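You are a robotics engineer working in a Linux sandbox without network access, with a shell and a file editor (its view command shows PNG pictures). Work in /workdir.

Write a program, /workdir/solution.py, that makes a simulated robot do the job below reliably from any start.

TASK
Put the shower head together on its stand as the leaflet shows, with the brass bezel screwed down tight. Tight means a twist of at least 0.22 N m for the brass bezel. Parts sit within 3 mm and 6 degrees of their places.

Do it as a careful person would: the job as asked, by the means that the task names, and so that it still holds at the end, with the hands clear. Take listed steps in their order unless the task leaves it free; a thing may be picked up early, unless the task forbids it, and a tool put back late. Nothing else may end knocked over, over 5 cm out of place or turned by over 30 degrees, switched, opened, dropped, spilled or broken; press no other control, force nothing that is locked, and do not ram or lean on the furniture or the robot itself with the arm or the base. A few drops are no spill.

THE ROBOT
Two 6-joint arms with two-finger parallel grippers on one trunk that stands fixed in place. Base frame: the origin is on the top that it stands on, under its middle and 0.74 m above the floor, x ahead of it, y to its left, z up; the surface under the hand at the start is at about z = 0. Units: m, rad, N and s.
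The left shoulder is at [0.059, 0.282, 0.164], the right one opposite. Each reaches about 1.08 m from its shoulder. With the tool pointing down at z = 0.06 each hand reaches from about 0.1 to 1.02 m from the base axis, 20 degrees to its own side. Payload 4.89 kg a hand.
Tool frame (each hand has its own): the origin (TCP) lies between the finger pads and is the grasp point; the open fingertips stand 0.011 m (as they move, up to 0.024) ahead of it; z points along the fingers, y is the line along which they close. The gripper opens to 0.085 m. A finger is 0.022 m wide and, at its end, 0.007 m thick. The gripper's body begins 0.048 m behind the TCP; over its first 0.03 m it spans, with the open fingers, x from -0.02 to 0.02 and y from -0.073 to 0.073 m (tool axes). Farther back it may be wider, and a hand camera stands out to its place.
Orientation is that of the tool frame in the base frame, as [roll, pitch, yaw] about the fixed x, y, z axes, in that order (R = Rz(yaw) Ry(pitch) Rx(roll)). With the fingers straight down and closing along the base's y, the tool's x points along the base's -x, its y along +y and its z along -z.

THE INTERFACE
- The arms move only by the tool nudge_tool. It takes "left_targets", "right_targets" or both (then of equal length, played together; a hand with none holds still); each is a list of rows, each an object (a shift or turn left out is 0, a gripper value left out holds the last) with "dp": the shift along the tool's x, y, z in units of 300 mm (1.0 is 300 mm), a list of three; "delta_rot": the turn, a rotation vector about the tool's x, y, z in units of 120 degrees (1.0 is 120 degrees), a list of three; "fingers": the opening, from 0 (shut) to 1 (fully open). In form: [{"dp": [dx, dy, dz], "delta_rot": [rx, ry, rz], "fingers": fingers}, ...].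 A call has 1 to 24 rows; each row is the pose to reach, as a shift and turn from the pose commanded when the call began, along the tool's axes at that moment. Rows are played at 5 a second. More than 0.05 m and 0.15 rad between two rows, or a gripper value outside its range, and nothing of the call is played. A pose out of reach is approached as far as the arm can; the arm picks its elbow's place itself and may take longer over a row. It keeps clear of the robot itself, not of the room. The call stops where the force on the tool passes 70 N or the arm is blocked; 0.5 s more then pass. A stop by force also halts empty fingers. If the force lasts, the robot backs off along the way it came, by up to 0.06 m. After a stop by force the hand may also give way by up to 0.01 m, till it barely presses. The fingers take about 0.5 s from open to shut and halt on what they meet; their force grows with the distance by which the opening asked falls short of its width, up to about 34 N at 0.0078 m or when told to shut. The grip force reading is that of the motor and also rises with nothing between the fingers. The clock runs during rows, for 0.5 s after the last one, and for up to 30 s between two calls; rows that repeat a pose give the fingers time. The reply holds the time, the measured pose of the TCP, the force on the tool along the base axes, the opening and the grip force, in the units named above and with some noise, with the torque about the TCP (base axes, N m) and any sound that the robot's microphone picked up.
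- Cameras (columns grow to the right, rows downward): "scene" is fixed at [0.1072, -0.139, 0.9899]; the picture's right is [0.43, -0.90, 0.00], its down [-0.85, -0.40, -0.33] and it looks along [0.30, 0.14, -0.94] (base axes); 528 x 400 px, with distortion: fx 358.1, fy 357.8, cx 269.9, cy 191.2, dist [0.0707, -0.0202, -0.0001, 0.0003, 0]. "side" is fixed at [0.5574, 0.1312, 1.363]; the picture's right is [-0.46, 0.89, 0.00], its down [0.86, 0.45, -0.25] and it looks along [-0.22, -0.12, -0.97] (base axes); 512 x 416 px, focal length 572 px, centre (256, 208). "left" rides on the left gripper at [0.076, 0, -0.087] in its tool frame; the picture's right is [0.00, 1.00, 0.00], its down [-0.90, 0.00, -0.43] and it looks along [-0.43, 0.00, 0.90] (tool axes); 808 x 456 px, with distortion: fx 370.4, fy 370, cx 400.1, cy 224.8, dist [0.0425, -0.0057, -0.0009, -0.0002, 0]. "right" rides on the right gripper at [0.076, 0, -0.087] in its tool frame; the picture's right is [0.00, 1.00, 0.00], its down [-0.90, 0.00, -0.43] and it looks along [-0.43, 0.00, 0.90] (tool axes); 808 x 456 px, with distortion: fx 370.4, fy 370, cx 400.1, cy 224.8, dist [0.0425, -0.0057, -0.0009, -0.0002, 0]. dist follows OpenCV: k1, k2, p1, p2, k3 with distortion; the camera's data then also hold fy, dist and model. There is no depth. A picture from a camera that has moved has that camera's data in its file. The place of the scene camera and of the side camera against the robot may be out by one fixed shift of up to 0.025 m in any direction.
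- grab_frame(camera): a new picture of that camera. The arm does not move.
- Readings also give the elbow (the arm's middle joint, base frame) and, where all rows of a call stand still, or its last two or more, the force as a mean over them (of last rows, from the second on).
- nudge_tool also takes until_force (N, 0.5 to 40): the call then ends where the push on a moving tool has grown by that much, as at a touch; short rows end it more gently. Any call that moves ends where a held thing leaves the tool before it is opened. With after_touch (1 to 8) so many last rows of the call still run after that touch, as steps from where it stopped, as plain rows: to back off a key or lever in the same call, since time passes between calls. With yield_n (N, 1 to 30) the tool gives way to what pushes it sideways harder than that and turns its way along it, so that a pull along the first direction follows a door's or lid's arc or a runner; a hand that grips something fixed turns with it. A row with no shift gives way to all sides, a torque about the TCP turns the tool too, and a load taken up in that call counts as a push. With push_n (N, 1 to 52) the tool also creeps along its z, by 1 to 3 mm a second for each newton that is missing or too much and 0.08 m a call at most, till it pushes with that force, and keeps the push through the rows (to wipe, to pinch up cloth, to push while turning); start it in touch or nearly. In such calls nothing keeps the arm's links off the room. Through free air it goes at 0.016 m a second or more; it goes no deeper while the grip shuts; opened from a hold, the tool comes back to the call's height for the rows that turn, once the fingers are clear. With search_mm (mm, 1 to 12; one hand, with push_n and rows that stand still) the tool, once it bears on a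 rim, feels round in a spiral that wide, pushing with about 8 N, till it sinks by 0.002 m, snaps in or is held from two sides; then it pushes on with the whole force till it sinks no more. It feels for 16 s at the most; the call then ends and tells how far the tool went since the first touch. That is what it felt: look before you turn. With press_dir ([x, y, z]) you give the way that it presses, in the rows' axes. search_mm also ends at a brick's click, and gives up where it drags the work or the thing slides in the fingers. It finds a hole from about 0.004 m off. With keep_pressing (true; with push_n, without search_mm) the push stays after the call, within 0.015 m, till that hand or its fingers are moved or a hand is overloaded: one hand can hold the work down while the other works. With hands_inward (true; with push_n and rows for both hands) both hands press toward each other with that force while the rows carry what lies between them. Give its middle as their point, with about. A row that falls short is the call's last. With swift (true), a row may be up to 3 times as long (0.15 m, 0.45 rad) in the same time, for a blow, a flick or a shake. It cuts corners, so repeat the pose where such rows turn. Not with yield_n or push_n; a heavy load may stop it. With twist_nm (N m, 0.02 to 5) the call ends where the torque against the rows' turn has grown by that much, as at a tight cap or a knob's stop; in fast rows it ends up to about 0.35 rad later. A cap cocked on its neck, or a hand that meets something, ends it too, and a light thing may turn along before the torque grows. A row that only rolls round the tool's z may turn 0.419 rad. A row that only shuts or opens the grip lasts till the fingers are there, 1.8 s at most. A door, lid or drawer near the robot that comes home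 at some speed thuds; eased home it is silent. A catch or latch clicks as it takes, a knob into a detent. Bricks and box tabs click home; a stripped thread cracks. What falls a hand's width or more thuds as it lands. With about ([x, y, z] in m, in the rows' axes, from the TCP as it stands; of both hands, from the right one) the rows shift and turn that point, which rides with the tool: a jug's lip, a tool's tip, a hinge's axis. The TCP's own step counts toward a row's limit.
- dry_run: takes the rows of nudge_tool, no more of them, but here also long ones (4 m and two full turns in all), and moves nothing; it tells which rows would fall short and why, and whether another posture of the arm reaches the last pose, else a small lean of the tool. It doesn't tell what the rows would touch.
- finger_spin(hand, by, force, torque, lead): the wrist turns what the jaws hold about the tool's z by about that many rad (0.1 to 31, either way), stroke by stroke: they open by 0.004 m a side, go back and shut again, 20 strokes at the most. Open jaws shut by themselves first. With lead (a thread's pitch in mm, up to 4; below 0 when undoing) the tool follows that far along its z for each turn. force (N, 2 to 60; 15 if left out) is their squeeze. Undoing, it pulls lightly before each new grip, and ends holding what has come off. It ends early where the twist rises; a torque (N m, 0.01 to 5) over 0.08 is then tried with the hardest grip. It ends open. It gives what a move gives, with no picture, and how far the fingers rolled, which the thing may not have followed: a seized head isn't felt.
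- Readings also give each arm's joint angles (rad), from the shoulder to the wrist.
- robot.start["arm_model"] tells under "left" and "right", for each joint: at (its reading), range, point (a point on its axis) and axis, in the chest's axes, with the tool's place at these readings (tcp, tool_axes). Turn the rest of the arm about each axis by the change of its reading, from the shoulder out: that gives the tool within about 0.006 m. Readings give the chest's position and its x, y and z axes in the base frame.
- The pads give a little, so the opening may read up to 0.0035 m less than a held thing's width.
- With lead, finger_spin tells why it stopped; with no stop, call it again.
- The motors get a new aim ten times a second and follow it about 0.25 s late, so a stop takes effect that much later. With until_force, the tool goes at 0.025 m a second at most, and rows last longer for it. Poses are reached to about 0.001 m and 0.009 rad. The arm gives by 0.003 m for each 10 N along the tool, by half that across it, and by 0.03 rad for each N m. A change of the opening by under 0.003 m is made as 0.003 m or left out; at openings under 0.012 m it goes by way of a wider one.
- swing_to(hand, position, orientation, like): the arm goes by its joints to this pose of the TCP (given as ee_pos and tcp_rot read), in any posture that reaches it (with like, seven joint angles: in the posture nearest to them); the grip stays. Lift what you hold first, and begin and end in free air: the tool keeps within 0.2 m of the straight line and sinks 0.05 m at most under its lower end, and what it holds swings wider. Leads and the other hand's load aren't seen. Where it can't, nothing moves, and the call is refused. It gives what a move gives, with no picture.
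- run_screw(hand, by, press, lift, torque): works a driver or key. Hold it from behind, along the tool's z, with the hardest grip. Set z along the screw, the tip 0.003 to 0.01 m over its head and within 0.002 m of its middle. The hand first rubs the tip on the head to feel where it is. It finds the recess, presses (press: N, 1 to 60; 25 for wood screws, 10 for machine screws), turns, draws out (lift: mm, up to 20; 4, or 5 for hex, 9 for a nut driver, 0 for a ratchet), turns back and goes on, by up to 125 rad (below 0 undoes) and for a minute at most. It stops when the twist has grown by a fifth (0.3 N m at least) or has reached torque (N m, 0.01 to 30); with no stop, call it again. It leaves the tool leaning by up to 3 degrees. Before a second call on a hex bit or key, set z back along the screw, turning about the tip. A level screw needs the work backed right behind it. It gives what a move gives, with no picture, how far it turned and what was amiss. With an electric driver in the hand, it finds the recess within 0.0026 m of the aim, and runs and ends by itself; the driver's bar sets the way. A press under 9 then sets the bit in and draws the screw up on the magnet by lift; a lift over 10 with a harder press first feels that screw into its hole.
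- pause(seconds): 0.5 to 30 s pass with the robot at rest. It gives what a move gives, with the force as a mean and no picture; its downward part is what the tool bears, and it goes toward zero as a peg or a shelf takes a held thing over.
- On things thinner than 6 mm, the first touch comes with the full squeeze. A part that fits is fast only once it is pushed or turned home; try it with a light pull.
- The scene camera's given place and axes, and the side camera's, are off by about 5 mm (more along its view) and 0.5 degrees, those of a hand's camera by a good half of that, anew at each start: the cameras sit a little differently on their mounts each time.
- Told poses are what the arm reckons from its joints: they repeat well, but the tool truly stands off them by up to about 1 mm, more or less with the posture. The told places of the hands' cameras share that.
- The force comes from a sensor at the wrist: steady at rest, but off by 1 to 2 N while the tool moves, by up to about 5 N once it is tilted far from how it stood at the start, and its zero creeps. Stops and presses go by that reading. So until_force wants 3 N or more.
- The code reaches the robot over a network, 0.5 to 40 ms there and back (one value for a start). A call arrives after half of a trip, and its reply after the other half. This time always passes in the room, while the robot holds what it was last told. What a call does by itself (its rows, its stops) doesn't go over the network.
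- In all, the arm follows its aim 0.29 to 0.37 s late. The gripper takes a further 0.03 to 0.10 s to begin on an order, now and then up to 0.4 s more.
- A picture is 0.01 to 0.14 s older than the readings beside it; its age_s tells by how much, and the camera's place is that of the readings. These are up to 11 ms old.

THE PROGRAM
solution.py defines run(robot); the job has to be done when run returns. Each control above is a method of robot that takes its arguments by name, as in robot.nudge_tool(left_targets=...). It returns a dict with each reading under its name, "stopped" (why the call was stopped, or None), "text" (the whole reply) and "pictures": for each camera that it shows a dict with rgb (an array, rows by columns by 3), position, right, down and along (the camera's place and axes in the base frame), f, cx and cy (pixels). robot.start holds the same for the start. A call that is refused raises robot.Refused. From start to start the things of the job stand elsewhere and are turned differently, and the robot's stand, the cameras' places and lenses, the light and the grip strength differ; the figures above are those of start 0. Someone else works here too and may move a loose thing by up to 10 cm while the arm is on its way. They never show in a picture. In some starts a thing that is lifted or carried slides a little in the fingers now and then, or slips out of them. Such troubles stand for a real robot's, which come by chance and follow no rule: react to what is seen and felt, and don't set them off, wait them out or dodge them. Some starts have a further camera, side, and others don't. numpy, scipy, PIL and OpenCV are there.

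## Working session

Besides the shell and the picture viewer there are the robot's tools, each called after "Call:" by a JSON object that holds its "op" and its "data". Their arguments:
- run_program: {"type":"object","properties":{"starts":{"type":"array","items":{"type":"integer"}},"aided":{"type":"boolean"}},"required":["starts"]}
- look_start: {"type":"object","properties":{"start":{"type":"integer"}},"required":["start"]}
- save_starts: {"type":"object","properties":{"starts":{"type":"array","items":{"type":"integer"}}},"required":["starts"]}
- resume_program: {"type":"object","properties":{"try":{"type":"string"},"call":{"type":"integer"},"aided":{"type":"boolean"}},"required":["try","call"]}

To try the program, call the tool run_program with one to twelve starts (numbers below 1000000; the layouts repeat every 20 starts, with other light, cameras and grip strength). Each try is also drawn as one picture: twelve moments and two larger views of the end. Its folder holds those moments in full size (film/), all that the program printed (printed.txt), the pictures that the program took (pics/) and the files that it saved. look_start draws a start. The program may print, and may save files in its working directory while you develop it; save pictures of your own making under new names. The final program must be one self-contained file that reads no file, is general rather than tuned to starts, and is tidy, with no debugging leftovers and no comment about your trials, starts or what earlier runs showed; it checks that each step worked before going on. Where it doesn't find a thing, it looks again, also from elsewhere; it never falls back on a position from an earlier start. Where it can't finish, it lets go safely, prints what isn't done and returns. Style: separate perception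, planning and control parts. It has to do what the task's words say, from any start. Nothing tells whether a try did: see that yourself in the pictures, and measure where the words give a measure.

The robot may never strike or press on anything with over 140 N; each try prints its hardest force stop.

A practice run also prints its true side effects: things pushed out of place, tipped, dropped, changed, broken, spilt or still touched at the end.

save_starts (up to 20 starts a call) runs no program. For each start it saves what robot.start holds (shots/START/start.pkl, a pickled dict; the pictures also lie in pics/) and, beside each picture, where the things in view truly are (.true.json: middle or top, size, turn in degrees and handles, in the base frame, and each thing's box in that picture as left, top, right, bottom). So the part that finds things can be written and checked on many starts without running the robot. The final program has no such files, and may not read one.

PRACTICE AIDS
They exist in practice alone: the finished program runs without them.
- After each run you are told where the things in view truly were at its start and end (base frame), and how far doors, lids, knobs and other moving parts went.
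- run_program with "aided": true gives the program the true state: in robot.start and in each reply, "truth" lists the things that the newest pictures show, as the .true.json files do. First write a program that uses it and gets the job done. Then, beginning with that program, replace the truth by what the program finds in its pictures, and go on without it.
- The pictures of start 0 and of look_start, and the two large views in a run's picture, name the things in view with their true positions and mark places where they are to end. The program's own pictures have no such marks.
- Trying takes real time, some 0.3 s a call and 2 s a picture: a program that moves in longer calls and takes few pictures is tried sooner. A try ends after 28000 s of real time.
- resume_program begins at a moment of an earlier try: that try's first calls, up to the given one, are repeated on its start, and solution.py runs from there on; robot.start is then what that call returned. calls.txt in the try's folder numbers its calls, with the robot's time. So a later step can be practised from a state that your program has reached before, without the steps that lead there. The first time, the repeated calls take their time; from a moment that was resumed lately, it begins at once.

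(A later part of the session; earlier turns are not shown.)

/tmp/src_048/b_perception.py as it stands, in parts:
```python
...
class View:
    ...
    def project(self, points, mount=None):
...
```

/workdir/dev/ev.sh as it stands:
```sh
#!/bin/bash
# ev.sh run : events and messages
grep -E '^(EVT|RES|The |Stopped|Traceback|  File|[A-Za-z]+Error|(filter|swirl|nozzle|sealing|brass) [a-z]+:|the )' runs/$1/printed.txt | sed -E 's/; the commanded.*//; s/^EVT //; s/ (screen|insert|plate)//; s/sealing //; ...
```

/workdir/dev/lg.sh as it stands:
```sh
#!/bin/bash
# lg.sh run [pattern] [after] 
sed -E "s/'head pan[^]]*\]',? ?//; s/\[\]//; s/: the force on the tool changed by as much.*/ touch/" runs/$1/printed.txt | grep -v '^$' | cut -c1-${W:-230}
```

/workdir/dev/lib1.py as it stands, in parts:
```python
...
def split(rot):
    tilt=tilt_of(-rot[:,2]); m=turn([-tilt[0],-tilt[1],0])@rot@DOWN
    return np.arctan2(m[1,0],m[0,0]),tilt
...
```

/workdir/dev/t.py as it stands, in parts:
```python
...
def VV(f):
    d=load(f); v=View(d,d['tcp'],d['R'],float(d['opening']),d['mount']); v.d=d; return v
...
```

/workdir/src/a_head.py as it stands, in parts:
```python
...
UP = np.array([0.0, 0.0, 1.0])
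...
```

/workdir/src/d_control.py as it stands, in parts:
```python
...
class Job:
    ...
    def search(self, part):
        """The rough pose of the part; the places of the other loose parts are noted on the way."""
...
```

```bash
cd /workdir; for r in runs/050_*; do echo "== $r"; dev/ev.sh $(basename $r) | grep -vE '^(The |found|take|lowered|stand (fil|swi|noz))' ; done; dev/lg.sh 050_start226 | sed -n '/EVT found sealing/,$p' | head -120
```

```text
== runs/050_start212
ring: the finger did not meet the holder
stand ring None []
stand ring 101.8 []
stand bezel 111.7 []
stand bezel 105.9 []
== runs/050_start213
stand ring 109.7 []
stand ring 102.0 []
bezel: the right hand did not get through: stopped in row 1 (right hand): the held thing left the tool
stand bezel None []
stand bezel 112.1 []
stand bezel 106.0 []
== runs/050_start214
swirl: the fingers do not hold it
ring: the right hand did not get through: stopped in row 5 (right hand): the held thing left the tool
stand ring None []
stand ring 111.6 []
stand ring 102.4 []
stand bezel 112.1 []
stand bezel 105.8 []
== runs/050_start215
stand ring 101.6 []
stand bezel 111.9 []
stand bezel 105.9 []
== runs/050_start216
filter: the fingers do not hold it
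stand ring 110.6 []
stand ring 101.6 []
stand bezel 111.6 []
stand bezel 105.6 []
== runs/050_start217
nozzle: the fingers do not hold it
stand ring 102.7 []
stand bezel 112.5 []
stand bezel 106.4 []
== runs/050_start218
nozzle: the left hand did not get through: stopped in row 5 (left hand): the held thing left the tool
stand ring 111.6 []
stand ring 100.8 []
bezel: the right hand did not get through: stopped in row 5 (right hand): the held thing left the tool
stand bezel None []
stand bezel 111.9 []
stand bezel 105.6 []
== runs/050_start219
stand ring 101.4 []
stand bezel 111.3 []
stand bezel 105.2 []
== runs/050_start226
stand ring 101.3 []
stand bezel 112.1 []
stand bezel 105.8 []
== runs/050_start230
nozzle: the fingers do not hold it
stand ring 111.4 []
stand ring 102.2 []
stand bezel 112.0 []
stand bezel 105.6 []
EVT found sealing ring [ 317. -186.   19.] 
    197.4 r feel<move<travel n=8  p=[ 315.  -228.7  180. ] yaw=0 F=[-1.9 -0.1 -0.7] Tz=-0.19 w=85.2 
    198.8 r feel<move<travel n=3  p=[ 317.  -227.6   86.4] yaw=0 F=[-1.3 -0.4 -0.9] Tz=-0.12 w=85.2 
  look v029_approach right t=199 real=342
  measure judged sealing ring q=1.00 [ 0.3165 -0.1903  0.0183] tilt [ 0.5 -1. ] vs guess [-0.3 -4.  -0.7] truth 
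EVT take sealing ring right [ 316.5 -190.3   18.3] [0. 0.] yaw 0 -1 True 
    200.7 r grip<take<fetch n=1  p=[ 316.9 -227.8   86.2] yaw=0 F=[-1.4 -0.5 -0.9] Tz=-0.13 w=8.9 
  measure straddle_ring holder of the ring q=0.98 [ 0.3161 -0.1908  0.0099] tilt [0. 0.] vs guess [-0.4 -0.5 -0.1] truth 
    202.2 r feel<move<straddle_ring n=3  p=[ 317.1 -234.8   45.8] yaw=-0 F=[-1.  -0.4 -0.9] Tz=-0.09 w=8.9 
    203.1 r feel<move<settle n=1  p=[ 316.3 -235.    45.8] yaw=0 F=[-1.  -0.1 -1.4] Tz=-0.10 w=8.9 
    207.8 r feel<shift<straddle_ring n=24 {'until_force': 3} p=[ 316.5 -228.8   37.4] yaw=0 F=[-1.2 -0.3 -1.1] Tz=-0.11 w=8.9 ["stopped in row 21 (right hand) touch
    209.1 r feel<move<straddle_ring n=3  p=[ 316.6 -231.8   38.3] yaw=-0 F=[-1.1 -0.2 -2. ] Tz=-0.10 w=8.9 
    210.2 r feel<move<straddle_ring n=2  p=[ 316.6 -231.    37.3] yaw=0 F=[-1.4 -0.4  0.1] Tz=-0.15 w=8.9 
    211.4 r grip<take<fetch n=1  p=[ 317.  -231.3   38. ] yaw=0 F=[-2.2 -3.7  1.9] Tz=-0.11 w=5.6 
    212.7 r feel<move<fetch n=3  p=[ 316.4 -230.    44.4] yaw=0 F=[-1.6 -0.4 -2.1] Tz=-0.16 w=5.6 
    214.4 r feel<move<carry n=5  p=[ 315.4 -230.6  180. ] yaw=0 F=[-1.4 -0.2 -2.2] Tz=-0.15 w=5.6 
    216.5 r feel<move<carry n=7  p=[337.5 -23.7 169.8] yaw=0 F=[-1.3 -0.6 -1.3] Tz=-0.12 w=5.6 
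  look v030_carry right t=216 real=385
  measure carry sealing ring q=0.91 [0.338  0.0155 0.1509] tilt [1.4 1.6] vs guess [1.  0.7 0.2] truth 
  measure carry stand q=0.80 [0.337  0.0152 0.0099] tilt [0. 0.] vs guess [0.8 0.7 0. ] truth 
    218.3 r feel<move<lower n=2  p=[334.6 -24.1 152.1] yaw=-0 F=[-1.1 -0.2 -1.1] Tz=-0.12 w=5.6 
    221.5 r feel<shift<lower n=24 {'until_force': 3} p=[334.8 -23.9 142.7] yaw=-0 F=[-1.4 -0.1 -0.7] Tz=-0.17 w=5.6 ["stopped in row 13 (right hand) touch
EVT lowered sealing ring 123.0
    222.4 r feel<shift<release n=1  p=[334.7 -24.1 143.6] yaw=-0 F=[-1.7  0.2 -1.7] Tz=-0.16 w=5.6 
    224.1 r grip<release<set_down n=1  p=[334.7 -24.1 143.5] yaw=-0 F=[-1.7  0.1 -1.7] Tz=-0.16 w=12.0 
    225.6 r feel<shift<release n=4  p=[334.4 -24.1 178.8] yaw=-0 F=[-1.3  0.5 -2.2] Tz=-0.12 w=12.0 
    226.7 r grip<let_go<inspect n=1  p=[334.4 -24.  178.8] yaw=-0 F=[-1.5  0.2 -1.8] Tz=-0.13 w=19.9 
    228.2 r grip<let_go<inspect n=1  p=[334.4 -24.  178.8] yaw=-0 F=[-1.1  0.7 -1.7] Tz=-0.10 w=85.2 
    231.3 r feel<move<travel n=12  p=[336.7  14.9 170.6] yaw=60 F=[ 0.6 -0.8 -0.1] Tz=0.01 w=85.2 
  look v031_views_round right t=231 real=416
    235.1 r feel<move<travel n=15  p=[336.4  14.5 171.2] yaw=-60 F=[ 0.1 -0.1 -0.2] Tz=0.00 w=85.2 
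  look v032_views_round right t=235 real=420
  measure check_stand foot of the stand q=0.88 [0.3362 0.0144 0.0099] tilt [0. 0.] vs guess [-0.1 -0.2  0. ] truth 
  measure find_on_stand sealing ring q=0.95 [0.3362 0.0154 0.1013] tilt [2.1 0.1] vs guess [-0.   0.9 -0.7] truth 
EVT stand sealing ring 101.3 
The sealing ring is in its place.
    238.8 r feel<move<travel n=11  p=[ 274.4 -329.7  520.1] yaw=0 F=[-0.1 -0.2 -0.6] Tz=0.02 w=85.2 
  look v033_search left t=193 real=426
  look v034_search right t=239 real=427
EVT found brass bezel [ 433. -150.   10.] 
    242.6 r feel<move<travel n=10  p=[ 431.9 -150.9  178.9] yaw=-0 F=[ 1.  -0.7  0. ] Tz=0.00 w=85.2 
    243.9 r feel<move<travel n=3  p=[ 434.4 -149.1   83.2] yaw=-0 F=[ 0.2 -0.4  0.3] Tz=0.02 w=85.2 
  look v035_approach right t=244 real=433
  measure judged brass bezel q=0.98 [ 0.4333 -0.1526  0.0096] tilt [-0.3  0.1] vs guess [-0.2 -3.1 -0.4] truth 
EVT take brass bezel right [ 433.3 -152.6    9.6] [0. 0.] yaw 0 0 False 
    245.4 r grip<take<fetch n=1  p=[ 434.2 -149.2   82.7] yaw=-0 F=[ 0.  -0.4  0.6] Tz=0.02 w=71.2 
    246.3 r feel<move<take n=1  p=[ 433.7 -152.4   57. ] yaw=-0 F=[ 0.5 -0.4  0.5] Tz=0.01 w=71.2 
    248.3 r feel<move<take n=6 {'until_force': 6} p=[ 433.3 -152.4   34. ] yaw=-0 F=[ 0.8 -0.4  0.5] Tz=0.01 w=71.2 
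    250.1 r grip<take<fetch n=1  p=[ 433.3 -152.4   34. ] yaw=-0 F=[ 1.1 -0.3  0.5] Tz=0.02 w=58.8 
    251.4 r feel<move<fetch n=3  p=[ 432.9 -152.5   42.1] yaw=-0 F=[ 0.4 -0.5 -1.2] Tz=0.00 w=58.8 
    253.1 r feel<move<carry n=5  p=[ 433.  -153.4  179.9] yaw=-0 F=[ 0.4 -0.5 -1.1] Tz=0.00 w=58.8 
    255.2 r feel<move<carry n=7  p=[336.1  15.  175.2] yaw=-0 F=[ 0.2 -0.3 -0.7] Tz=0.00 w=58.8 
  look v036_carry right t=255 real=459
  measure carry brass bezel q=0.95 [0.3358 0.015  0.1516] tilt [-0.1  0.4] vs guess [-0.3  0.2  0.7] truth 
  measure carry stand q=0.83 [0.3379 0.0146 0.0099] tilt [0. 0.] vs guess [1.6 0.1 0. ] truth 
    256.9 r feel<move<lower n=2  p=[336.1  14.5 156.2] yaw=0 F=[ 0.5 -0.7 -0.6] Tz=0.02 w=58.8 
    260.0 r feel<shift<lower n=13 {'until_force': 4} p=[336.6  14.8 135.8] yaw=0 F=[0.5 0.  0.4] Tz=0.01 w=58.8 ["stopped in row 13 (right hand) touch
EVT lowered brass bezel 112.2
    260.9 r feel<shift<release n=1  p=[336.6  14.8 135.8] yaw=0 F=[ 0.4  0.4 -3.1] Tz=0.01 w=58.8 
    262.1 r grip<release<set_down n=1  p=[336.4  14.8 137.1] yaw=0 F=[ 0.4 -0.1  0.1] Tz=0.02 w=66.5 
    263.6 r feel<shift<release n=4  p=[336.2  14.3 172.1] yaw=-0 F=[ 0.2 -0.6 -0.3] Tz=0.00 w=66.5 
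    264.7 r grip<let_go<inspect n=1  p=[336.2  14.3 172.1] yaw=0 F=[ 0.3 -0.9 -0.4] Tz=-0.01 w=74.4 
    265.8 r grip<let_go<inspect n=1  p=[336.2  14.3 172.1] yaw=0 F=[ 0.6 -0.6 -0.5] Tz=0.00 w=85.2 
    268.1 r feel<move<travel n=8  p=[336.4  14.7 171.3] yaw=60 F=[ 0.3 -0.1  0.2] Tz=0.02 w=85.2 
  look v037_views_round right t=268 real=489
    271.9 r feel<move<travel n=15  p=[336.6  14.8 171.1] yaw=-60 F=[ 0.2 -0.6 -0.1] Tz=0.01 w=85.2 
  look v038_views_round right t=272 real=493
  measure check_stand foot of the stand q=0.88 [0.3362 0.0143 0.0099] tilt [0. 0.] vs guess [-0.1 -0.3  0. ] truth 
  measure find_on_stand brass bezel q=0.95 [0.3359 0.0143 0.1121] tilt [-0.3  0.2] vs guess [-0.3 -0.2  0.1] truth 
EVT stand brass bezel 112.1 
    273.9 r feel<move<travel n=1  p=[336.3  14.7 156.3] yaw=-60 F=[ 0.  -0.2  0.2] Tz=0.02 w=85.2 
    275.6 r feel<move<screw_down n=5 {'until_force': 6} p=[336.4  14.7 136.8] yaw=-60 F=[ 0.1 -0.1  0.3] Tz=0.02 w=85.2 
    276.7 r grip<regrip_bezel<screw_down n=1  p=[336.4  14.7 136.7] yaw=-60 F=[ 0.  -0.4  0.4] Tz=0.01 w=69.1 
    279.5 r roll<regrip_bezel<screw_down n=10  p=[336.4  14.8 136.5] yaw=166 F=[ 0.3 -0.5 -0.1] Tz=0.01 w=69.1 
    281.2 r grip<regrip_bezel<screw_down n=1  p=[336.5  14.6 136.5] yaw=166 F=[0.1 0.2 0.4] Tz=0.00 w=59.5 
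    284.8 r roll<screw_down<fit n=13 {'push_n': 4, 'twist_nm': 0.3} p=[335.6  15.5 134.8] yaw=-118 F=[-2.8  2.2  2.2] Tz=0.04 w=59.5 
    286.4 r grip<regrip_bezel<screw_down n=1  p=[335.6  15.5 134.8] yaw=-119 F=[0.3 0.  0.1] Tz=0.00 w=69.1 
    289.8 r roll<regrip_bezel<screw_down n=13  p=[336.4  14.6 132.9] yaw=167 F=[ 0.1 -0.2 -0.2] Tz=0.00 w=69.1 
    290.7 r feel<move<settle n=1  p=[336.5  14.8 134.8] yaw=167 F=[ 0.  -0.5 -0.2] Tz=0.01 w=69.1 
    292.4 r grip<regrip_bezel<screw_down n=1  p=[336.5  14.6 134.8] yaw=167 F=[ 0.2 -0.2 -0.3] Tz=0.01 w=59.2 
    296.1 r roll<screw_down<fit n=13 {'push_n': 4, 'twist_nm': 0.3} p=[335.   14.4 132.9] yaw=-128 F=[-4.5 -1.   2.7] Tz=0.04 w=58.3 
    297.7 r grip<regrip_bezel<screw_down n=1  p=[335.   14.4 132.9] yaw=-128 F=[-0.3 -0.5  0.2] Tz=0.00 w=69.1 
    301.0 r roll<regrip_bezel<screw_down n=13  p=[336.3  14.4 131.5] yaw=166 F=[ 0.  -0.1 -0.1] Tz=0.00 w=69.1 
    301.9 r feel<move<settle n=1  p=[336.2  14.7 133.2] yaw=166 F=[ 0.   0.  -0.4] Tz=0.01 w=69.1 
    303.6 r grip<regrip_bezel<screw_down n=1  p=[336.2  14.8 133.2] yaw=166 F=[0.2 0.  0.3] Tz=-0.01 w=58.8 
    307.2 r roll<screw_down<fit n=13 {'push_n': 4, 'twist_nm': 0.3} p=[335.7  15.1 131.7] yaw=-118 F=[-3.6 -0.7  3.7] Tz=0.04 w=58.3 
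    308.7 r grip<regrip_bezel<screw_down n=1  p=[335.6  15.  131.6] yaw=-118 F=[ 0.2 -0.1  0.1] Tz=0.01 w=69.1 
    312.1 r roll<regrip_bezel<screw_down n=13  p=[336.4  14.4 130.4] yaw=166 F=[ 0.1 -0.5  0. ] Tz=0.01 w=69.1 
    313.0 r feel<move<settle n=1  p=[336.3  14.6 131.5] yaw=166 F=[ 0.1 -0.2  0.3] Tz=0.00 w=69.1 
    314.7 r grip<regrip_bezel<screw_down n=1  p=[336.3  14.7 131.6] yaw=166 F=[ 0.2 -0.8  0.2] Tz=0.03 w=59.5 
    317.2 r roll<screw_down<fit n=8 {'push_n': 4, 'twist_nm': 0.3} p=[334.2  15.1 130.3] yaw=-16 F=[-6.   0.4  2.9] Tz=0.03 w=59.5 
    322.8 r roll<screw_down<fit n=24 {'twist_nm': 0.25} p=[334.9  15.5 130. ] yaw=-51 F=[-1.9  3.1  0.1] Tz=0.06 w=59.5 
    325.5 r roll<screw_down<fit n=24 {'twist_nm': 0.25} p=[335.8  14.3 129.6] yaw=-60 F=[-0.1 -0.9  0.3] Tz=-0.19 w=59.5 ['stopped in row 8 (right hand): the torque grew by the amount asked; the commanded pose is now the measured 
    326.4 r roll<tighten<screw_down n=1  p=[335.7  14.4 129.5] yaw=-62 F=[ 0.7 -0.5  0.3] Tz=0.34 w=59.5 
    327.3 r roll<tighten<screw_down n=1  p=[335.7  14.4 129.5] yaw=-65 F=[-0.2 -0.4 -0.3] Tz=0.29 w=59.5 
    328.2 r roll<tighten<screw_down n=1  p=[335.7  14.4 129.5] yaw=-67 F=[-0.2 -0.1  0.4] Tz=0.22 w=59.2 
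    329.1 r roll<tighten<screw_down n=1  p=[335.7  14.4 129.6] yaw=-70 F=[-0.1 -0.4 -0.2] Tz=0.14 w=59.2 
    330.0 r roll<tighten<screw_down n=1  p=[335.7  14.4 129.6] yaw=-72 F=[-0.1 -0.6  0.1] Tz=0.09 w=58.8 
    331.0 r roll<tighten<screw_down n=1  p=[335.6  14.7 129.7] yaw=-74 F=[-0.5  0.1  0.1] Tz=0.40 w=58.3 
    332.1 r grip<tighten<screw_down n=1  p=[335.6  14.7 129.6] yaw=-75 F=[ 0.1 -0.7 -0.3] Tz=0.00 w=69.1 
    333.6 r feel<shift<screw_down n=4  p=[335.3  14.7 164.7] yaw=-75 F=[ 0.5 -0.2  0. ] Tz=0.01 w=69.1 
    334.7 r grip<let_go<inspect n=1  p=[335.3  14.7 164.8] yaw=-75 F=[ 0.3 -0.5  0. ] Tz=0.00 w=77.2 
    335.6 r feel<move<rise n=1  p=[335.3  14.4 180. ] yaw=-75 F=[ 0.3 -0.1  0.2] Tz=0.00 w=77.2 
    336.8 r grip<let_go<inspect n=1  p=[335.3  14.4 180. ] yaw=-75 F=[0.3 0.2 0.1] Tz=0.01 w=85.2 
    340.9 r feel<move<travel n=17  p=[336.   14.8 171.4] yaw=60 F=[-0.1 -0.3  0.2] Tz=0.00 w=85.2 
  look v039_views_round right t=341 real=738
    344.7 r feel<move<travel n=15  p=[336.3  14.8 170.7] yaw=-60 F=[ 0.   0.4 -0.2] Tz=0.03 w=85.2 
  look v040_views_round right t=345 real=742
  measure check_stand foot of the stand q=0.88 [0.3367 0.0143 0.0099] tilt [0. 0.] vs guess [ 0.4 -0.2  0. ] truth 
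  measure find_on_stand brass bezel q=0.90 [0.3365 0.0144 0.1058] tilt [-0.1  0.1] vs guess [ 0.2 -0.2 -6.2] truth 
EVT stand brass bezel 105.8 
The brass bezel is in its place.
    348.9 r feel<move<travel n=11  p=[ 274.  -330.2  520. ] yaw=-0 F=[0.  0.1 0. ] Tz=0.00 w=85.2 
```

View /workdir/runs/050_start226/film.png

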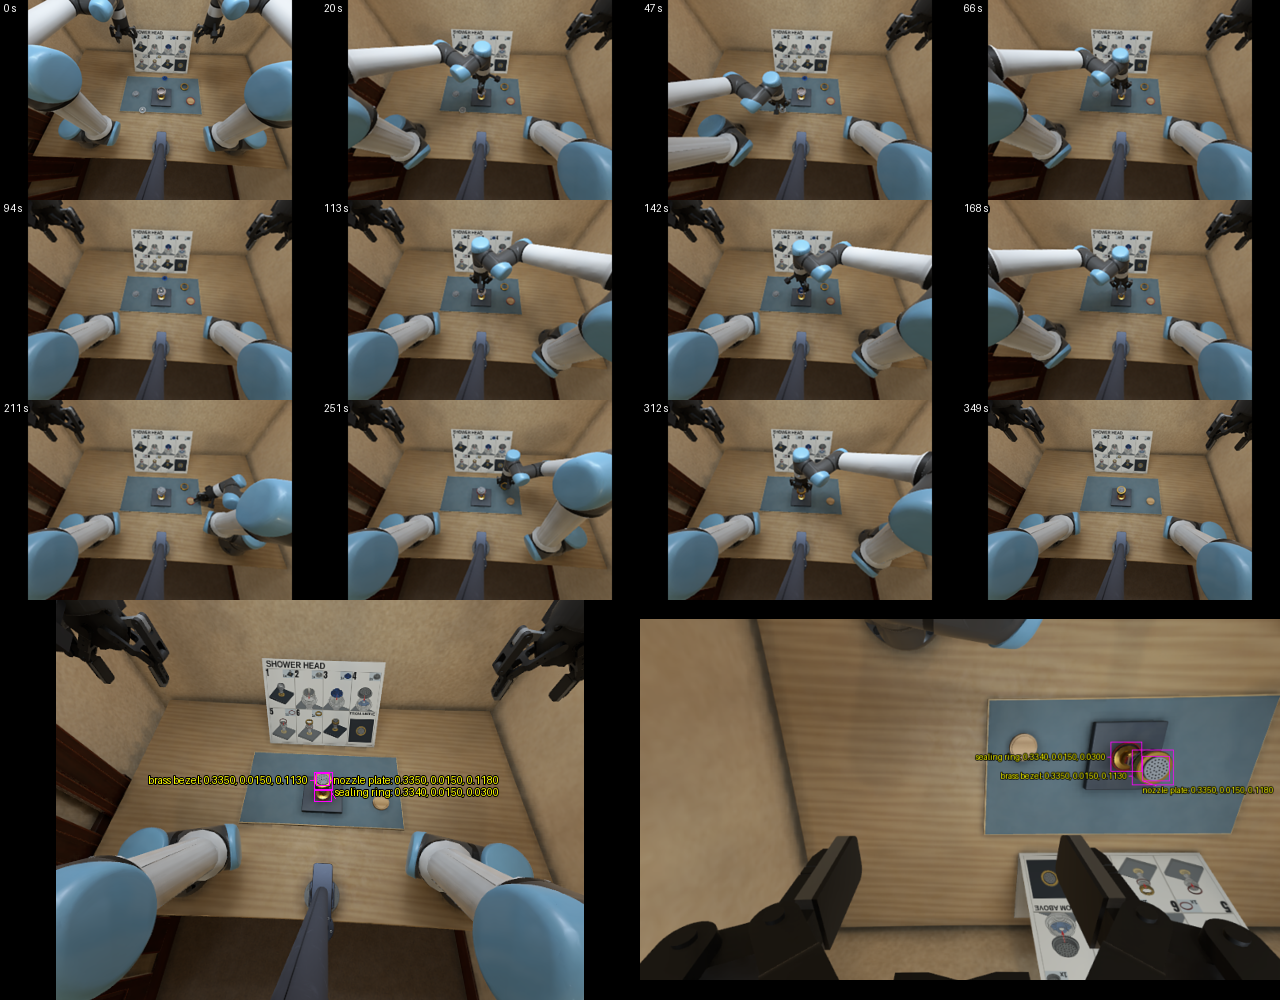

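```bash
cd /workdir; cat dev/mont.py dev/pk.py; cat > dev/t17.py <<'E'
from t import *
r=sys.argv[1]; ims=[]
for n in sys.argv[2:]:
    v=VV(glob.glob(f'/workdir/runs/{r}/v{int(n):03d}_*.pkl')[0]); st=v.d['stand']
    c=v.project(st[:3]+0.07*UP); sc=2; half=110
    im=np.clip(v.rgb[...,::-1]*255*1.3,0,255).astype(np.uint8)
    M_=np.array([[sc,0,(half-c[0])*sc],[0,sc,(half-c[1])*sc]]); im=cv2.warpAffine(im,M_,(2*half*sc,2*half*sc),flags=cv2.INTER_CUBIC)
    cv2.putText(im,n,(5,20),0,0.7,(0,255,0),2); ims.append(im)
k=3
while len(ims)%k: ims.append(ims[0]*0)
cv2.imwrite('/workdir/pics/t17.png',np.vstack([np.hstack(ims[i:i+k]) for i in range(0,len(ims),k)]))
E
cd dev; python3 t17.py 050_start226 31 37 39 32 38 40
```

```text
import sys,cv2,numpy as np
def mont(files,out,cols=2,crop=None,scale=1,rot=False,label=True):
    ims=[]
    for f in files:
        im=cv2.imread(f) if isinstance(f,str) else f
        if crop: im=im[crop[1]:crop[3],crop[0]:crop[2]]
        if rot: im=im[::-1,::-1]
        im=cv2.resize(im,None,fx=scale,fy=scale,interpolation=cv2.INTER_CUBIC if scale>=1 else cv2.INTER_AREA)
        if label and isinstance(f,str): cv2.putText(im,'/'.join(f.split('/')[-2:])[:-4],(4,14),0,0.45,(0,255,255),1)
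        ims.append(im)
    h=max(i.shape[0] for i in ims); w=max(i.shape[1] for i in ims)
    ims=[cv2.copyMakeBorder(i,0,h-i.shape[0],0,w-i.shape[1],0) for i in ims]
    while len(ims)%cols: ims.append(np.zeros_like(ims[0]))
    cv2.imwrite(out,np.vstack([np.hstack(ims[i:i+cols]) for i in range(0,len(ims),cols)]))
if __name__=='__main__':
    import argparse
    a=argparse.ArgumentParser(); a.add_argument('files',nargs='+'); a.add_argument('-o',default='/tmp/m.png'); a.add_argument('-c',type=int,default=2); a.add_argument('-s',type=float,default=1); a.add_argument('--crop',type=int,nargs=4); a.add_argument('-r',action='store_true')
    a=a.parse_args(); mont(a.files,a.o,a.c,a.crop,a.s,a.r)
import pickle,cv2,numpy as np,glob
def load(f):
    d=pickle.load(open(f,'rb'))
    if 'png' in d: d['rgb']=cv2.imdecode(d['png'],1)[...,::-1].copy()
    return d
```

View /workdir/pics/t17.png

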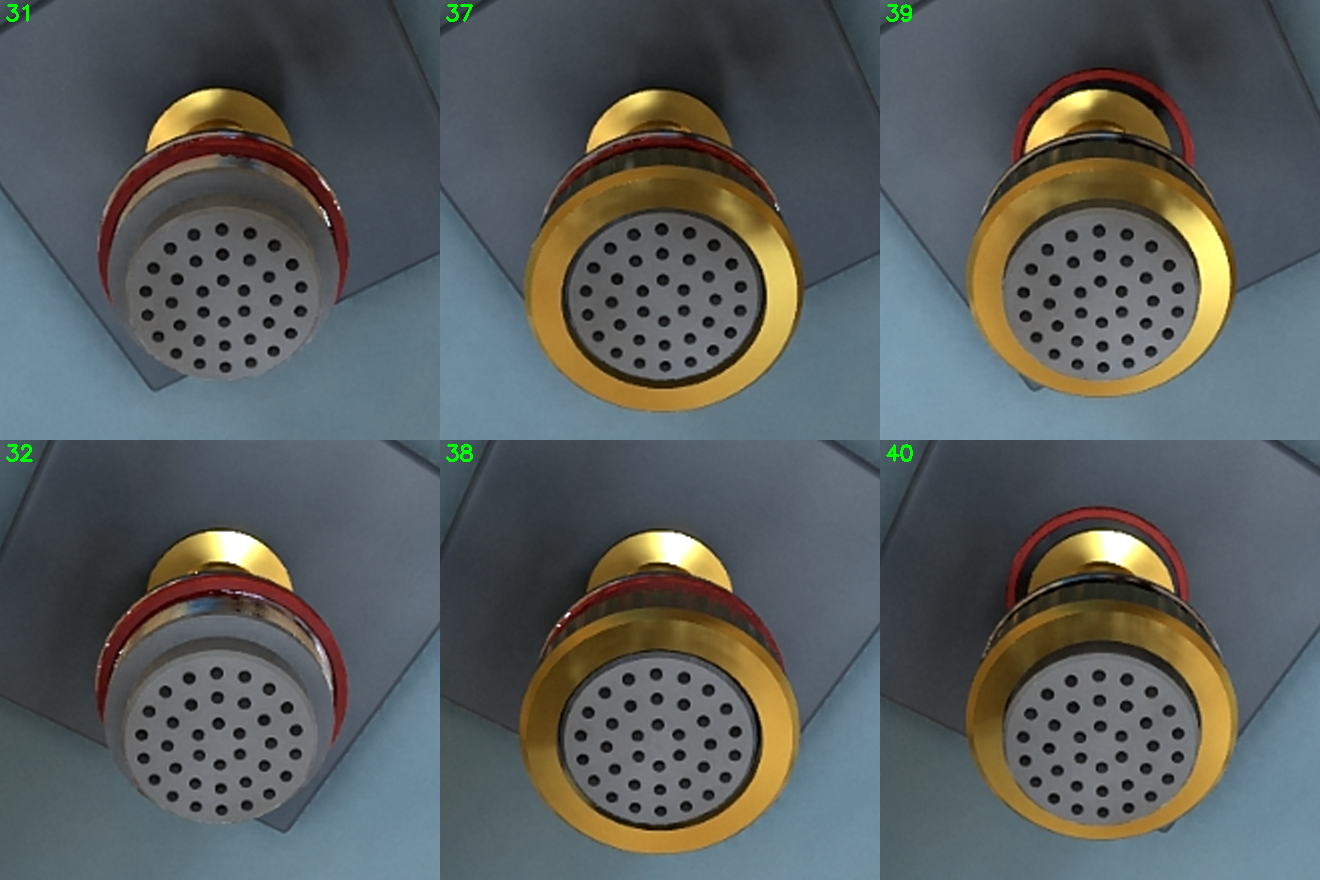

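```bash
cd /workdir; cat > dev/tw.py <<'E'
import sys,re,glob
for pat in sys.argv[1:]:
  for r in sorted(glob.glob('/workdir/runs/'+pat)):
    L=[l for l in open(r+'/printed.txt') if 'roll<screw_down' in l or 'roll<tighten' in l or 'grip<tighten' in l]
    out=[]
    for l in L:
        if 'push_n' in l and 'stopped' not in l: continue
        tz=re.search(r'Tz=(\S+)',l).group(1); yaw=re.search(r'yaw=(\S+)',l).group(1); w=re.search(r'w=([\d.]+)',l.split('Tz=')[1]).group(1)
        k='T' if 'roll<tighten' in l else 'g' if 'grip<' in l else 'P' if 'push_n' in l else 'S' if 'stopped' in l else 's'
        out.append(f'{k}{yaw}:{tz}' if k!='g' else '|')
    print(r[-12:],' '.join(out))
E
python3 dev/tw.py '046*' '047*' '050*'; ls runs | cut -c1-3 | uniq -c | tr '\n' ' '
```

```text
046_start180 s-31:0.07 S-35:-0.22 T-36:0.46 |
046_start181 s-51:0.09 S-57:-0.01 T-58:0.49 |
046_start182 s-31:0.00 S-38:-0.25 T-38:0.49 |
046_start183 s-61:0.16 S163:-0.25 T162:0.38 |
046_start184 s-51:0.11 S-57:-0.13 T-58:0.39 |
046_start185 s-29:0.15 S-34:-0.32 T-35:0.47 |
046_start186 s-61:0.04 S153:-0.17 T152:0.38 |
046_start187 s-61:0.03 S154:-0.12 T153:0.42 |
046_start188 s-32:-0.04 S-65:-0.08 T-66:0.32 T-68:0.45 |
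046_start189 s-32:0.11 S-39:-0.16 T-40:0.57 |
046_start190 s-62:0.03 S154:-0.14 T152:0.35 T150:0.52 |
046_start191 s-30:-0.02 S-36:-0.23 T-38:0.45 |
047_start200 S-30:-0.24 T-32:0.17 T-34:0.29 T-37:0.46 |
047_start201 s-40:0.25 S-59:-0.39 T-60:0.47 |
047_start202 s-31:0.11 S-38:-0.30 T-38:0.54 |
047_start203 s-60:0.22 S164:-0.31 T163:0.41 |
047_start204 s-62:0.06 S154:-0.34 T153:0.43 |
047_start205 s-30:0.18 S-51:-0.38 T-51:0.64 |
047_start206 s-61:0.05 S152:-0.20 T151:0.36 |
047_start207 s-41:0.14 S-46:-0.05 T-47:0.51 |
047_start208 s-30:0.01 S-44:-0.14 T-46:0.40 |
047_start209 S-20:0.16 T-21:0.55 |
047_start210 s-61:0.09 S161:-0.17 T160:0.25 T157:0.17 T155:0.14 T152:0.15 T150:0.51 |
047_start211 S-31:0.03 T-33:0.44 |
050_start212 s-32:0.04 S-42:-0.16 T-43:0.41 |
050_start213 s-31:0.22 S-35:-0.28 T-36:0.68 |
050_start214 s-60:0.07 S162:-0.05 T160:0.36 |
050_start215 s-60:0.01 S148:-0.06 T146:0.25 T143:0.16 T141:0.11 T139:0.45 |
050_start216 s-61:0.12 S164:-0.21 T163:0.44 |
050_start217 s-32:0.05 S-40:-0.07 T-42:0.50 |
050_start218 s-61:0.17 S155:-0.38 T154:0.43 |
050_start219 s-51:0.02 S-57:-0.25 T-58:0.34 T-61:0.19 T-64:0.17 T-66:0.47 |
050_start226 s-51:0.06 S-60:-0.19 T-62:0.34 T-65:0.29 T-67:0.22 T-70:0.14 T-72:0.09 T-74:0.40 |
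050_start230 s-61:0.12 S162:-0.20 T160:0.28 T157:0.15 T155:0.13 T153:0.27 T151:0.55 |
      1 002       1 003       1 004       1 005       1 006       1 007       1 008       1 009       2 010       1 011       1 012       1 013       1 014       1 015       1 016       1 017       1 018       1 019       1 020       1 021       1 022       1 023       1 024       1 025       2 026      10 027      12 028       3 029       1 030       6 031      12 032       1 033       1 034       1 035       1 036      12 037       1 038       1 039       1 040       1 041       1 042      12 043       8 044       1 045      12 046      12 047       1 048       4 049      10 050 
```

```bash
cd /workdir; ls runs/050_start226 | grep -v -E '^(v0|m_)'; tail -32 runs/050_start226/calls.txt | cut -c1-200; for d in 029 030 031 033 034 035 036 038 039 040 041 042 044 045; do ls -d runs/${d}_* | tr '\n' ' '; echo; done; head -30 dev/x3.py dev/x4.py dev/x5.py | cut -c1-200
```

```text
calls.txt
film
film.png
pics
printed.txt
solution.py
188 289.8 s nudge_tool
189 290.7 s nudge_tool
190 292.4 s nudge_tool
191 296.1 s nudge_tool
192 297.7 s nudge_tool
193 301.0 s nudge_tool
194 301.9 s nudge_tool
195 303.6 s nudge_tool
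196 307.2 s nudge_tool
197 308.7 s nudge_tool
198 312.1 s nudge_tool
199 313.0 s nudge_tool
200 314.7 s nudge_tool
201 317.2 s nudge_tool
202 322.8 s nudge_tool
203 325.5 s nudge_tool
204 326.4 s nudge_tool
205 327.3 s nudge_tool
206 328.2 s nudge_tool
207 329.1 s nudge_tool
208 330.0 s nudge_tool
209 331.0 s nudge_tool
210 332.1 s nudge_tool
211 333.6 s nudge_tool
212 334.7 s nudge_tool
213 335.6 s nudge_tool
214 336.8 s nudge_tool
215 340.9 s nudge_tool
216 340.9 s grab_frame
217 344.7 s nudge_tool
218 344.7 s grab_frame
219 348.9 s nudge_tool
runs/029_start140 runs/029_start151 runs/029_start158 
runs/030_start140 
runs/031_start141 runs/031_start142 runs/031_start143 runs/031_start144 runs/031_start145 runs/031_start151 
runs/033_start160 
runs/034_start160 
runs/035_start160 
runs/036_start160 
runs/038_start160 
runs/039_start160 
runs/040_start160 
runs/041_start160 
runs/042_start160 
runs/044_start172 runs/044_start173 runs/044_start174 runs/044_start175 runs/044_start176 runs/044_start177 runs/044_start178 runs/044_start179 
runs/045_start173 
==> dev/x3.py <==

def run(robot):
    H = Hand(robot, 'right')
    H.grip(0.0605)
    show(robot, H, 'a')
    H.grip(0.07)
    show(robot, H, 'b')

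==> dev/x4.py <==

def _run(robot):
    global PAST
    job = Job(robot); job.begin(); part = PARTS[3]
    rng = np.random.default_rng(int(abs(robot.start['right_ee_pos'][0]) * 1e5 + abs(robot.start['left_ee_pos'][1]) * 1e6))
    pose = job.search(part, PARTS); H = job.hands['right']
    offs = [0, -0.8, 0.8, -1.6, 1.6, -2.4, 2.4] if rng.random() < 0.5 else [0, 0.8, -0.8, 1.6, -1.6, 2.4, -2.4]
    for off in offs + offs[:5]:
        PAST = (0.3 + off) * MM
        grasps = [g for g in ranked_grasps(job.layout, part, pose)[:10] if H.can_follow([at_travel_height(H.tool)] + carry_way(g[0], pose, g[1], H.stand, g[1])[:3])]
        hold, yaw = grasps[rng.integers(len(grasps))]
        H.travel(raised(hold.tool(pose, yaw), LOOK_BACK)); view = H.look()
        pose = measure([view], RING, pose, LOOSE_SPREAD).pose
        if not on_holder(pose): print('RES off holder', pose); break
        pose[3:5] = 0
        hp = measure([view], PUCK, pose_at(pose[:3] - 0.009 * UP), (0.0015, 0.0015, 0.0002, 0, 0, 0)).pose
        H.grip(RING_OPENING); w = H.opening
        side = -np.sign(hold.axis[1]); ax = hold.tool(pose, yaw)[1]; out = unit(side * ax[:, 1] * [1, 1, 0]); d = (pose - hp)[:3] @ out
        p2 = job.pinch_ring(H, hold, yaw, pose, view); w2 = H.opening; at = H.tool
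        ok = w2 > 0.003; info = ''
        if ok:
            h = Hold.of(p2, H.tool); H.move(raised(H.tool, 0.008), step=0.003); H.feel(raised(H.tool, 0.02), step=0.02)
            s = measure([H.look()], RING, h.pose(H.tool), HELD_SPREAD); h = Hold.of(s.pose, H.tool); ok = H.opening > 0.003
            wall = h.foot + 0.028 * unit(np.array([0, side, 0]) - h.axis * h.axis[1] * side) + 0.002 * h.axis
            info = 'q=%.2f depth=%.1f lean=%.1f roll=%.1f w=%.1f' % (s.quality, (tip_ahead(H.opening) - wall[2]) * 1e3, np.degrees(np.arctan2(-side * h.axis[1], -h.axis[2])), np.degrees(h.axis[0]), H.
            if ok:
                t = h.tool(pose_at(hp[:3] + 0.0100 * UP), yaw); H.move(raised(t, 0.005), step=0.01); H.settle(raised(t, 0.005)); H.feel(t, force=3, step=0.001)
        print('RES off=%+.1f d=%.1f w0=%.1f w=%.1f ok=%d yaw=%.0f side=%d %s' % (off, d * 1e3, w * 1e3, w2 * 1e3, ok, np.degrees(yaw), side, info))
        H.grip(0.009); H.shift(-0.015 * H.tool[1][:, 2], step=0.004); H.shift(0.03 * UP, step=0.02); H.grip(FULLY_OPEN)

==> dev/x5.py <==

def run(robot):
    import time
    np.set_printoptions(precision=2, suppress=True, linewidth=220)
    H = Hand(robot, 'right'); rng = np.random.default_rng(1); t0 = time.time()
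    H.grip(0.0605); H.grip(0.07)
    home = H.tool[0].copy()
    H.readings.update(robot.grab_frame(camera='right'))
    def by(): return [t['yaw'] for t in H.readings['truth'] if t['name'][:4] == 'bras'][0]
    def hy(): return np.degrees(yaw_and_tilt(H.tool[1])[0])
    def check():
        if np.linalg.norm(H.tool[0] - home) > 0.015 or 'stops so far' in H.readings['text']: print('BLOWN'); raise SystemExit
    try:
        H.move((home, attitude(np.radians(74)))); H.grip(0.055)
        for k in range(6):
            H.roll(-np.radians(1)); print('undo', '%.1f' % hy(), by(), H.twist); check()
        H.roll(-np.radians(6), step=0.03); print('undo', '%.1f' % hy(), by(), H.twist)
        for k in range(12):
            H.roll(np.radians(1)); print('do', '%.1f' % hy(), by(), H.twist); check()
            if H.twist > 0.42: break
        for i in range(12):
            H.roll(-np.radians(20), step=0.1); H.grip(0.069); y0 = by()
            H.move((home, attitude(np.radians(rng.uniform(80, 110))))); H.grip(0.055); w = H.opening; h0 = hy()
            step = (0.02, 0.03)[i % 2]
            H.roll(24 * step, step=step, twist_nm=0.3); s = H.readings['stopped']; tz = H.twist; w1 = H.opening; h1 = hy(); check()
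            H.grip(0.069); check()
            print(i, 'step', step, 'from', y0, 'to', by(), 'hand %.1f' % (h1 - h0), 'w %.1f %.1f' % (w * 1e3, w1 * 1e3), tz, str(s)[:30], 'real %.0f' % (time.time() - t0), flush=True)
            H.move((home, attitude(np.radians(74)))); H.grip(0.055); check()
    except SystemExit:
        pass
```

```bash
cd /workdir; for d in 033 034 035 036 038 039 040 041 042; do echo "== $d"; grep -v '^$' runs/${d}_start160/printed.txt | tail -22 | cut -c1-170; done | head -230
```

```text
== 033
a [('filter', [0.334, -0.035, 0.105], [0.096, 0.113], 0, 126.0), ('swirl ', [0.335, -0.035, 0.108], [0.1, 0.116], 0, -110.0), ('nozzle', [0.335, -0.035, 0.118], [0.111, 0
    282.8 r grip<run n=1  p=[405.1  86.4 354.1] yaw=78 F=[-1.8  0.6  0. ] Tz=-0.12 w=86.4 ['the right forearm leant on something, up to 197 N', 'heard: thud', 'stops so f
t_joint angles: [-0.197, -0.489, 0.0, 1.429, 0.836, 1.59, -0.194]
left_elbow: [-0.1348, 0.3741, 0.5389]
right_ee_pos: [0.4051, 0.0864, 0.3541]
right_tcp_rot: [-2.871, 0.6, -1.7]
right_wrist_force: [-1.8, 0.6, 0.0]
right_mean force: [2.27, 9.72, 6.79]
right_wrist_torque: [0.07, -0.22, -0.12]
right_opening: 0.0864
right_gripper_force: 0.7
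right_joint angles: [0.677, -0.031, 0.0, 1.864, 2.461, 1.386, -0.62]
right_elbow: [0.0451, -0.4231, 0.589]
right joints allow a turn about the tool's z of: [3.665, -2.443]
the right forearm leant on something, up to 197 N
chest position: [-0.0002, 0.0001, 0.164]
chest axes: [[1.0, 0.0001, 0.0002], [-0.0001, 1.0, 0.0001], [-0.0002, -0.0001, 1.0]]
heard: thud
stops so far: 1, the hardest at 2377 N
stopped in row 1 (right hand): the force on the tool passed its limit at 2377 N (the readings are from after the stop); the commanded pose is now the measured one
b [('filter', [0.271, -0.29, 0.121], [0.107, 0.135], 12, 159.0), ('swirl ', [0.271, -0.291, 0.125], [0.111, 0.139], 13, 159.0), ('nozzle', [0.275, -0.292, 0.142], [0.116,
== 034
    282.7 r run n=1  p=[334.6 -33.8 129.5] yaw=74 F=[3.2 0.8 0.6] Tz=0.14 w=58.8 
[0.13 0.09 0.14]
    283.6 r run n=1  p=[334.7 -33.7 129.5] yaw=74 F=[-0.3 -0.1  0.6] Tz=0.31 w=58.8 
[-0.05 -0.22  0.31]
    284.5 r run n=1  p=[334.7 -33.7 129.5] yaw=74 F=[-0.3 -0.1  0.8] Tz=0.31 w=58.8 
[-0.02 -0.14  0.31]
    285.4 r run n=1  p=[334.7 -33.7 129.5] yaw=74 F=[-0.1 -0.6  0.9] Tz=0.26 w=58.8 
[0.09 0.06 0.26]
a [('nozz', [0.335, -0.035, 0.118], 0, 135.0), ('seal', [0.335, -0.036, 0.104], 0, -87.0), ('bras', [0.335, -0.035, 0.113], 0, -94.0), ('show', [0.335, -0.035, 0.062], 0,
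    286.5 r grip<run n=1  p=[334.7 -33.7 129.5] yaw=73 F=[ 0.  -0.5  0.3] Tz=-0.01 w=70.3 
b [('nozz', [0.335, -0.035, 0.118], 0, 135.0), ('seal', [0.335, -0.036, 0.104], 0, -87.0), ('bras', [0.335, -0.035, 0.113], 0, -94.0), ('show', [0.335, -0.035, 0.062], 0,
== 035
    283.1 r grip<run n=1  p=[334.4 -33.8 129.3] yaw=73 F=[ 0.  -0.2  0.4] Tz=0.01 w=70.3 
b [('nozz', [0.335, -0.035, 0.118], 0, 135.0), ('seal', [0.335, -0.036, 0.104], 0, -87.0), ('bras', [0.335, -0.035, 0.113], 0, -94.0), ('show', [0.335, -0.035, 0.062], 0,
== 036
    283.4 r grip<run n=1  p=[334.4 -33.8 129.2] yaw=73 F=[-0.1  0.   0.3] Tz=0.00 w=60.4 
a [('nozz', [0.335, -0.035, 0.118], 0, 135.0), ('seal', [0.335, -0.036, 0.104], 0, -87.0), ('bras', [0.335, -0.035, 0.113], 0, -94.0), ('show', [0.335, -0.035, 0.062], 0,
    284.5 r grip<run n=1  p=[334.2 -34.1 130.3] yaw=73 F=[-0.3 -0.3  0.2] Tz=-0.01 w=70.3 
b [('nozz', [0.335, -0.035, 0.118], 0, 135.0), ('seal', [0.335, -0.036, 0.104], 0, -87.0), ('bras', [0.335, -0.035, 0.113], 0, -94.0), ('show', [0.335, -0.035, 0.062], 0,
== 038
left_tcp_rot: [-3.14, -0.105, -3.14]
left_wrist_force: [-0.1, 0.1, 0.6]
left_mean force: [-0.06, 0.2, 0.33]
left_wrist_torque: [0.01, -0.03, 0.0]
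left_opening: 0.0852
left_gripper_force: 0.0
left_joint angles: [-0.197, -0.489, 0.0, 1.429, 0.838, 1.59, -0.194]
left_elbow: [-0.134, 0.3739, 0.5389]
right_ee_pos: [0.4158, 0.0275, 0.2399]
right_tcp_rot: [-2.792, 0.309, -1.571]
right_wrist_force: [-0.8, -0.7, -2.2]
right_mean force: [-0.8, -0.78, -2.16]
right_wrist_torque: [0.17, -0.18, 0.03]
right_opening: 0.0708
right_gripper_force: 0.0
right_joint angles: [0.654, 0.017, 0.0, 2.023, 2.501, 1.552, -0.857]
right_elbow: [0.0619, -0.4101, 0.5891]
right joints allow a turn about the tool's z of: [3.84, -2.094]
chest position: [-0.0002, 0.0001, 0.164]
chest axes: [[1.0, 0.0, 0.0], [0.0, 1.0, 0.0], [0.0, 0.0, 1.0]]
stops so far: 1, the hardest at 1315 N
[('bras', [0.42, -0.15, 0.12], 144.0)]
== 039
open w=70.3 g=0.1 Tz [-0.01 -0.01 -0.01] sdF [0.   0.08 0.05] sdT [0.01 0.  ] real/call 0.8
dz=6 yaw=74 sq=0.057 w=58.3 g=18.4 Tz [0.02 0.01 0.01 0.02] sdF [0.09 0.04 0.15] sdT [0.01 0.01] real/call 5.5
dz=6 yaw=74 sq=0.054 w=58.3 g=18.0 Tz [0.01 0.03 0.04 0.04] sdF [0.17 0.08 0.12] sdT [0.01 0.01] real/call 5.4
dz=6 yaw=74 sq=0.000 w=41.5 g=37.6 Tz [ 0.04  0.01  0.58 -0.31] sdF [0.4  1.13 5.98] sdT [0.21 0.54] real/call 8.3
Traceback (most recent call last):
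  File "solution.py", line 990, in run
    H.move((home + dz * UP, attitude(np.radians(yaw))))
    ~~~~~~^^^^^^^^^^^^^^^^^^^^^^^^^^^^^^^^^^^^^^^^^^^^^
  File "solution.py", line 678, in move
    raise Setback(f'the {self.side} hand did not get through: {stopped or "out of reach"}')
<run_path>.Setback: the right hand did not get through: out of reach
== 040
dz=4 yaw=74 unloaded w=58.3 g=17.5 Tz [ 0.16 -0.01  0.21] sdF [0.37 0.31 0.7 ] sdT [0.1  0.21] real/call 5.5
      loaded 0.42 0.47 w=58.8 g=18.7 Tz [0.26 0.25 0.23 0.37] sdF [0.31 0.34 0.35] sdT [0.1  0.22] real/call 5.5
dz=4 yaw=85 unloaded w=59.5 g=17.4 Tz [ 0.07 -0.1  -0.11] sdF [0.83 0.54 1.13] sdT [0.03 0.04] real/call 5.6
      loaded 0.25 0.23 w=59.5 g=17.0 Tz [ 0.12 -0.02  0.02  0.13] sdF [1.   0.62 1.09] sdT [0.02 0.13] real/call 4.6
dz=2 yaw=74 unloaded w=58.3 g=17.9 Tz [-0.05  0.25 -0.01] sdF [0.4  0.16 0.21] sdT [0.09 0.21] real/call 4.8
      loaded 0.40 0.51 w=58.8 g=18.7 Tz [0.29 0.48 0.21 0.33] sdF [0.22 0.24 0.15] sdT [0.08 0.17] real/call 5.1
dz=2 yaw=85 unloaded w=59.5 g=17.9 Tz [-0.1  -0.06  0.03] sdF [0.74 0.45 0.85] sdT [0.02 0.24] real/call 5.4
      loaded 0.27 0.25 w=59.5 g=17.6 Tz [ 0.24  0.05  0.16 -0.03] sdF [1.03 0.75 0.93] sdT [0.03 0.12] real/call 5.1
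dz=0 yaw=74 unloaded w=58.8 g=18.3 Tz [0.2  0.2  0.04] sdF [0.36 0.34 0.37] sdT [0.07 0.12] real/call 4.5
      loaded 0.45 0.50 w=58.8 g=18.7 Tz [0.32 0.44 0.22 0.22] sdF [0.25 0.15 0.07] sdT [0.08 0.13] real/call 5.3
dz=0 yaw=85 unloaded w=59.5 g=18.5 Tz [-0.11 -0.04  0.02] sdF [0.47 0.42 1.29] sdT [0.02 0.17] real/call 5.1
      loaded 0.21 0.28 w=59.5 g=17.9 Tz [ 0.19  0.04 -0.05  0.13] sdF [0.86 0.66 0.83] sdT [0.02 0.18] real/call 5.7
dz=-2 yaw=74 unloaded w=58.3 g=17.6 Tz [-0.16  0.33 -0.03] sdF [0.6  0.31 0.25] sdT [0.12 0.24] real/call 5.1
      loaded 0.53 0.52 w=58.8 g=18.7 Tz [0.49 0.17 0.2  0.12] sdF [0.4  0.23 0.09] sdT [0.07 0.13] real/call 5.0
dz=-2 yaw=85 unloaded w=59.5 g=17.9 Tz [-0.03 -0.07 -0.12] sdF [0.37 0.05 0.05] sdT [0.01 0.13] real/call 4.8
      loaded 0.31 0.29 w=59.5 g=17.3 Tz [0.26 0.05 0.17 0.11] sdF [0.86 0.41 0.65] sdT [0.03 0.14] real/call 3.8
== 041
z=117.1 yaw=74 unloaded w=58.3 g=17.0 Tz [0.01 0.   0.01] sdF [0.09 0.09 0.12] sdT [0.01 0.02] real/call 5.4
      loaded 0.35 0.44 w=58.3 g=17.9 Tz [0.4  0.36 0.3  0.36] sdF [0.3  0.13 0.19] sdT [0.04 0.05] real/call 4.7
z=120.5 yaw=85 unloaded w=54.8 g=7.9 Tz [0.04 0.04 0.04] sdF [0.   0.   0.09] sdT [0. 0.] real/call 3.7
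      loaded 0.06 -0.13 w=53.2 g=3.2 Tz [-0.03 -0.04 -0.04 -0.03] sdF [0.08 0.04 0.1 ] sdT [0.01 0.01] real/call 3.3
z=111.8 yaw=74 unloaded w=58.8 g=18.5 Tz [0.07 0.05 0.16] sdF [0.31 0.21 0.09] sdT [0.06 0.1 ] real/call 4.9
      loaded 0.48 0.49 w=58.8 g=19.3 Tz [0.44 0.41 0.18 0.37] sdF [0.53 1.   0.62] sdT [0.06 0.09] real/call 4.7
z=115.5 yaw=85 unloaded w=59.5 g=17.5 Tz [-0.09 -0.04  0.1 ] sdF [1.1  0.71 1.06] sdT [0.02 0.09] real/call 4.2
      loaded 0.26 0.25 w=59.5 g=17.2 Tz [0.2  0.11 0.14 0.08] sdF [0.25 0.29 0.69] sdT [0.   0.14] real/call 4.7
z=119.0 yaw=74 unloaded w=56.4 g=1.3 Tz [0. 0. 0.] sdF [0.05 0.21 0.05] sdT [0.02 0.  ] real/call 3.3
      loaded 0.03 0.06 w=56.4 g=2.7 Tz [0.04 0.04 0.04 0.03] sdF [0.18 0.12 0.07] sdT [0.01 0.03] real/call 3.3
z=117.8 yaw=85 unloaded w=55.6 g=6.5 Tz [ 0.   -0.03 -0.03] sdF [0.05 0.14 0.09] sdT [0.01 0.01] real/call 3.0
      loaded 0.07 0.07 w=55.2 g=5.2 Tz [0.06 0.06 0.07 0.06] sdF [0.1  0.05 0.07] sdT [0.   0.01] real/call 3.1
== 042
undo 74.8 -94.0 -0.24
undo 75.2 -94.0 -0.39
undo 76.3 -93.0 -0.35
undo 77.4 -92.0 -0.27
undo 78.8 -130.0 0.11
BLOWN
```

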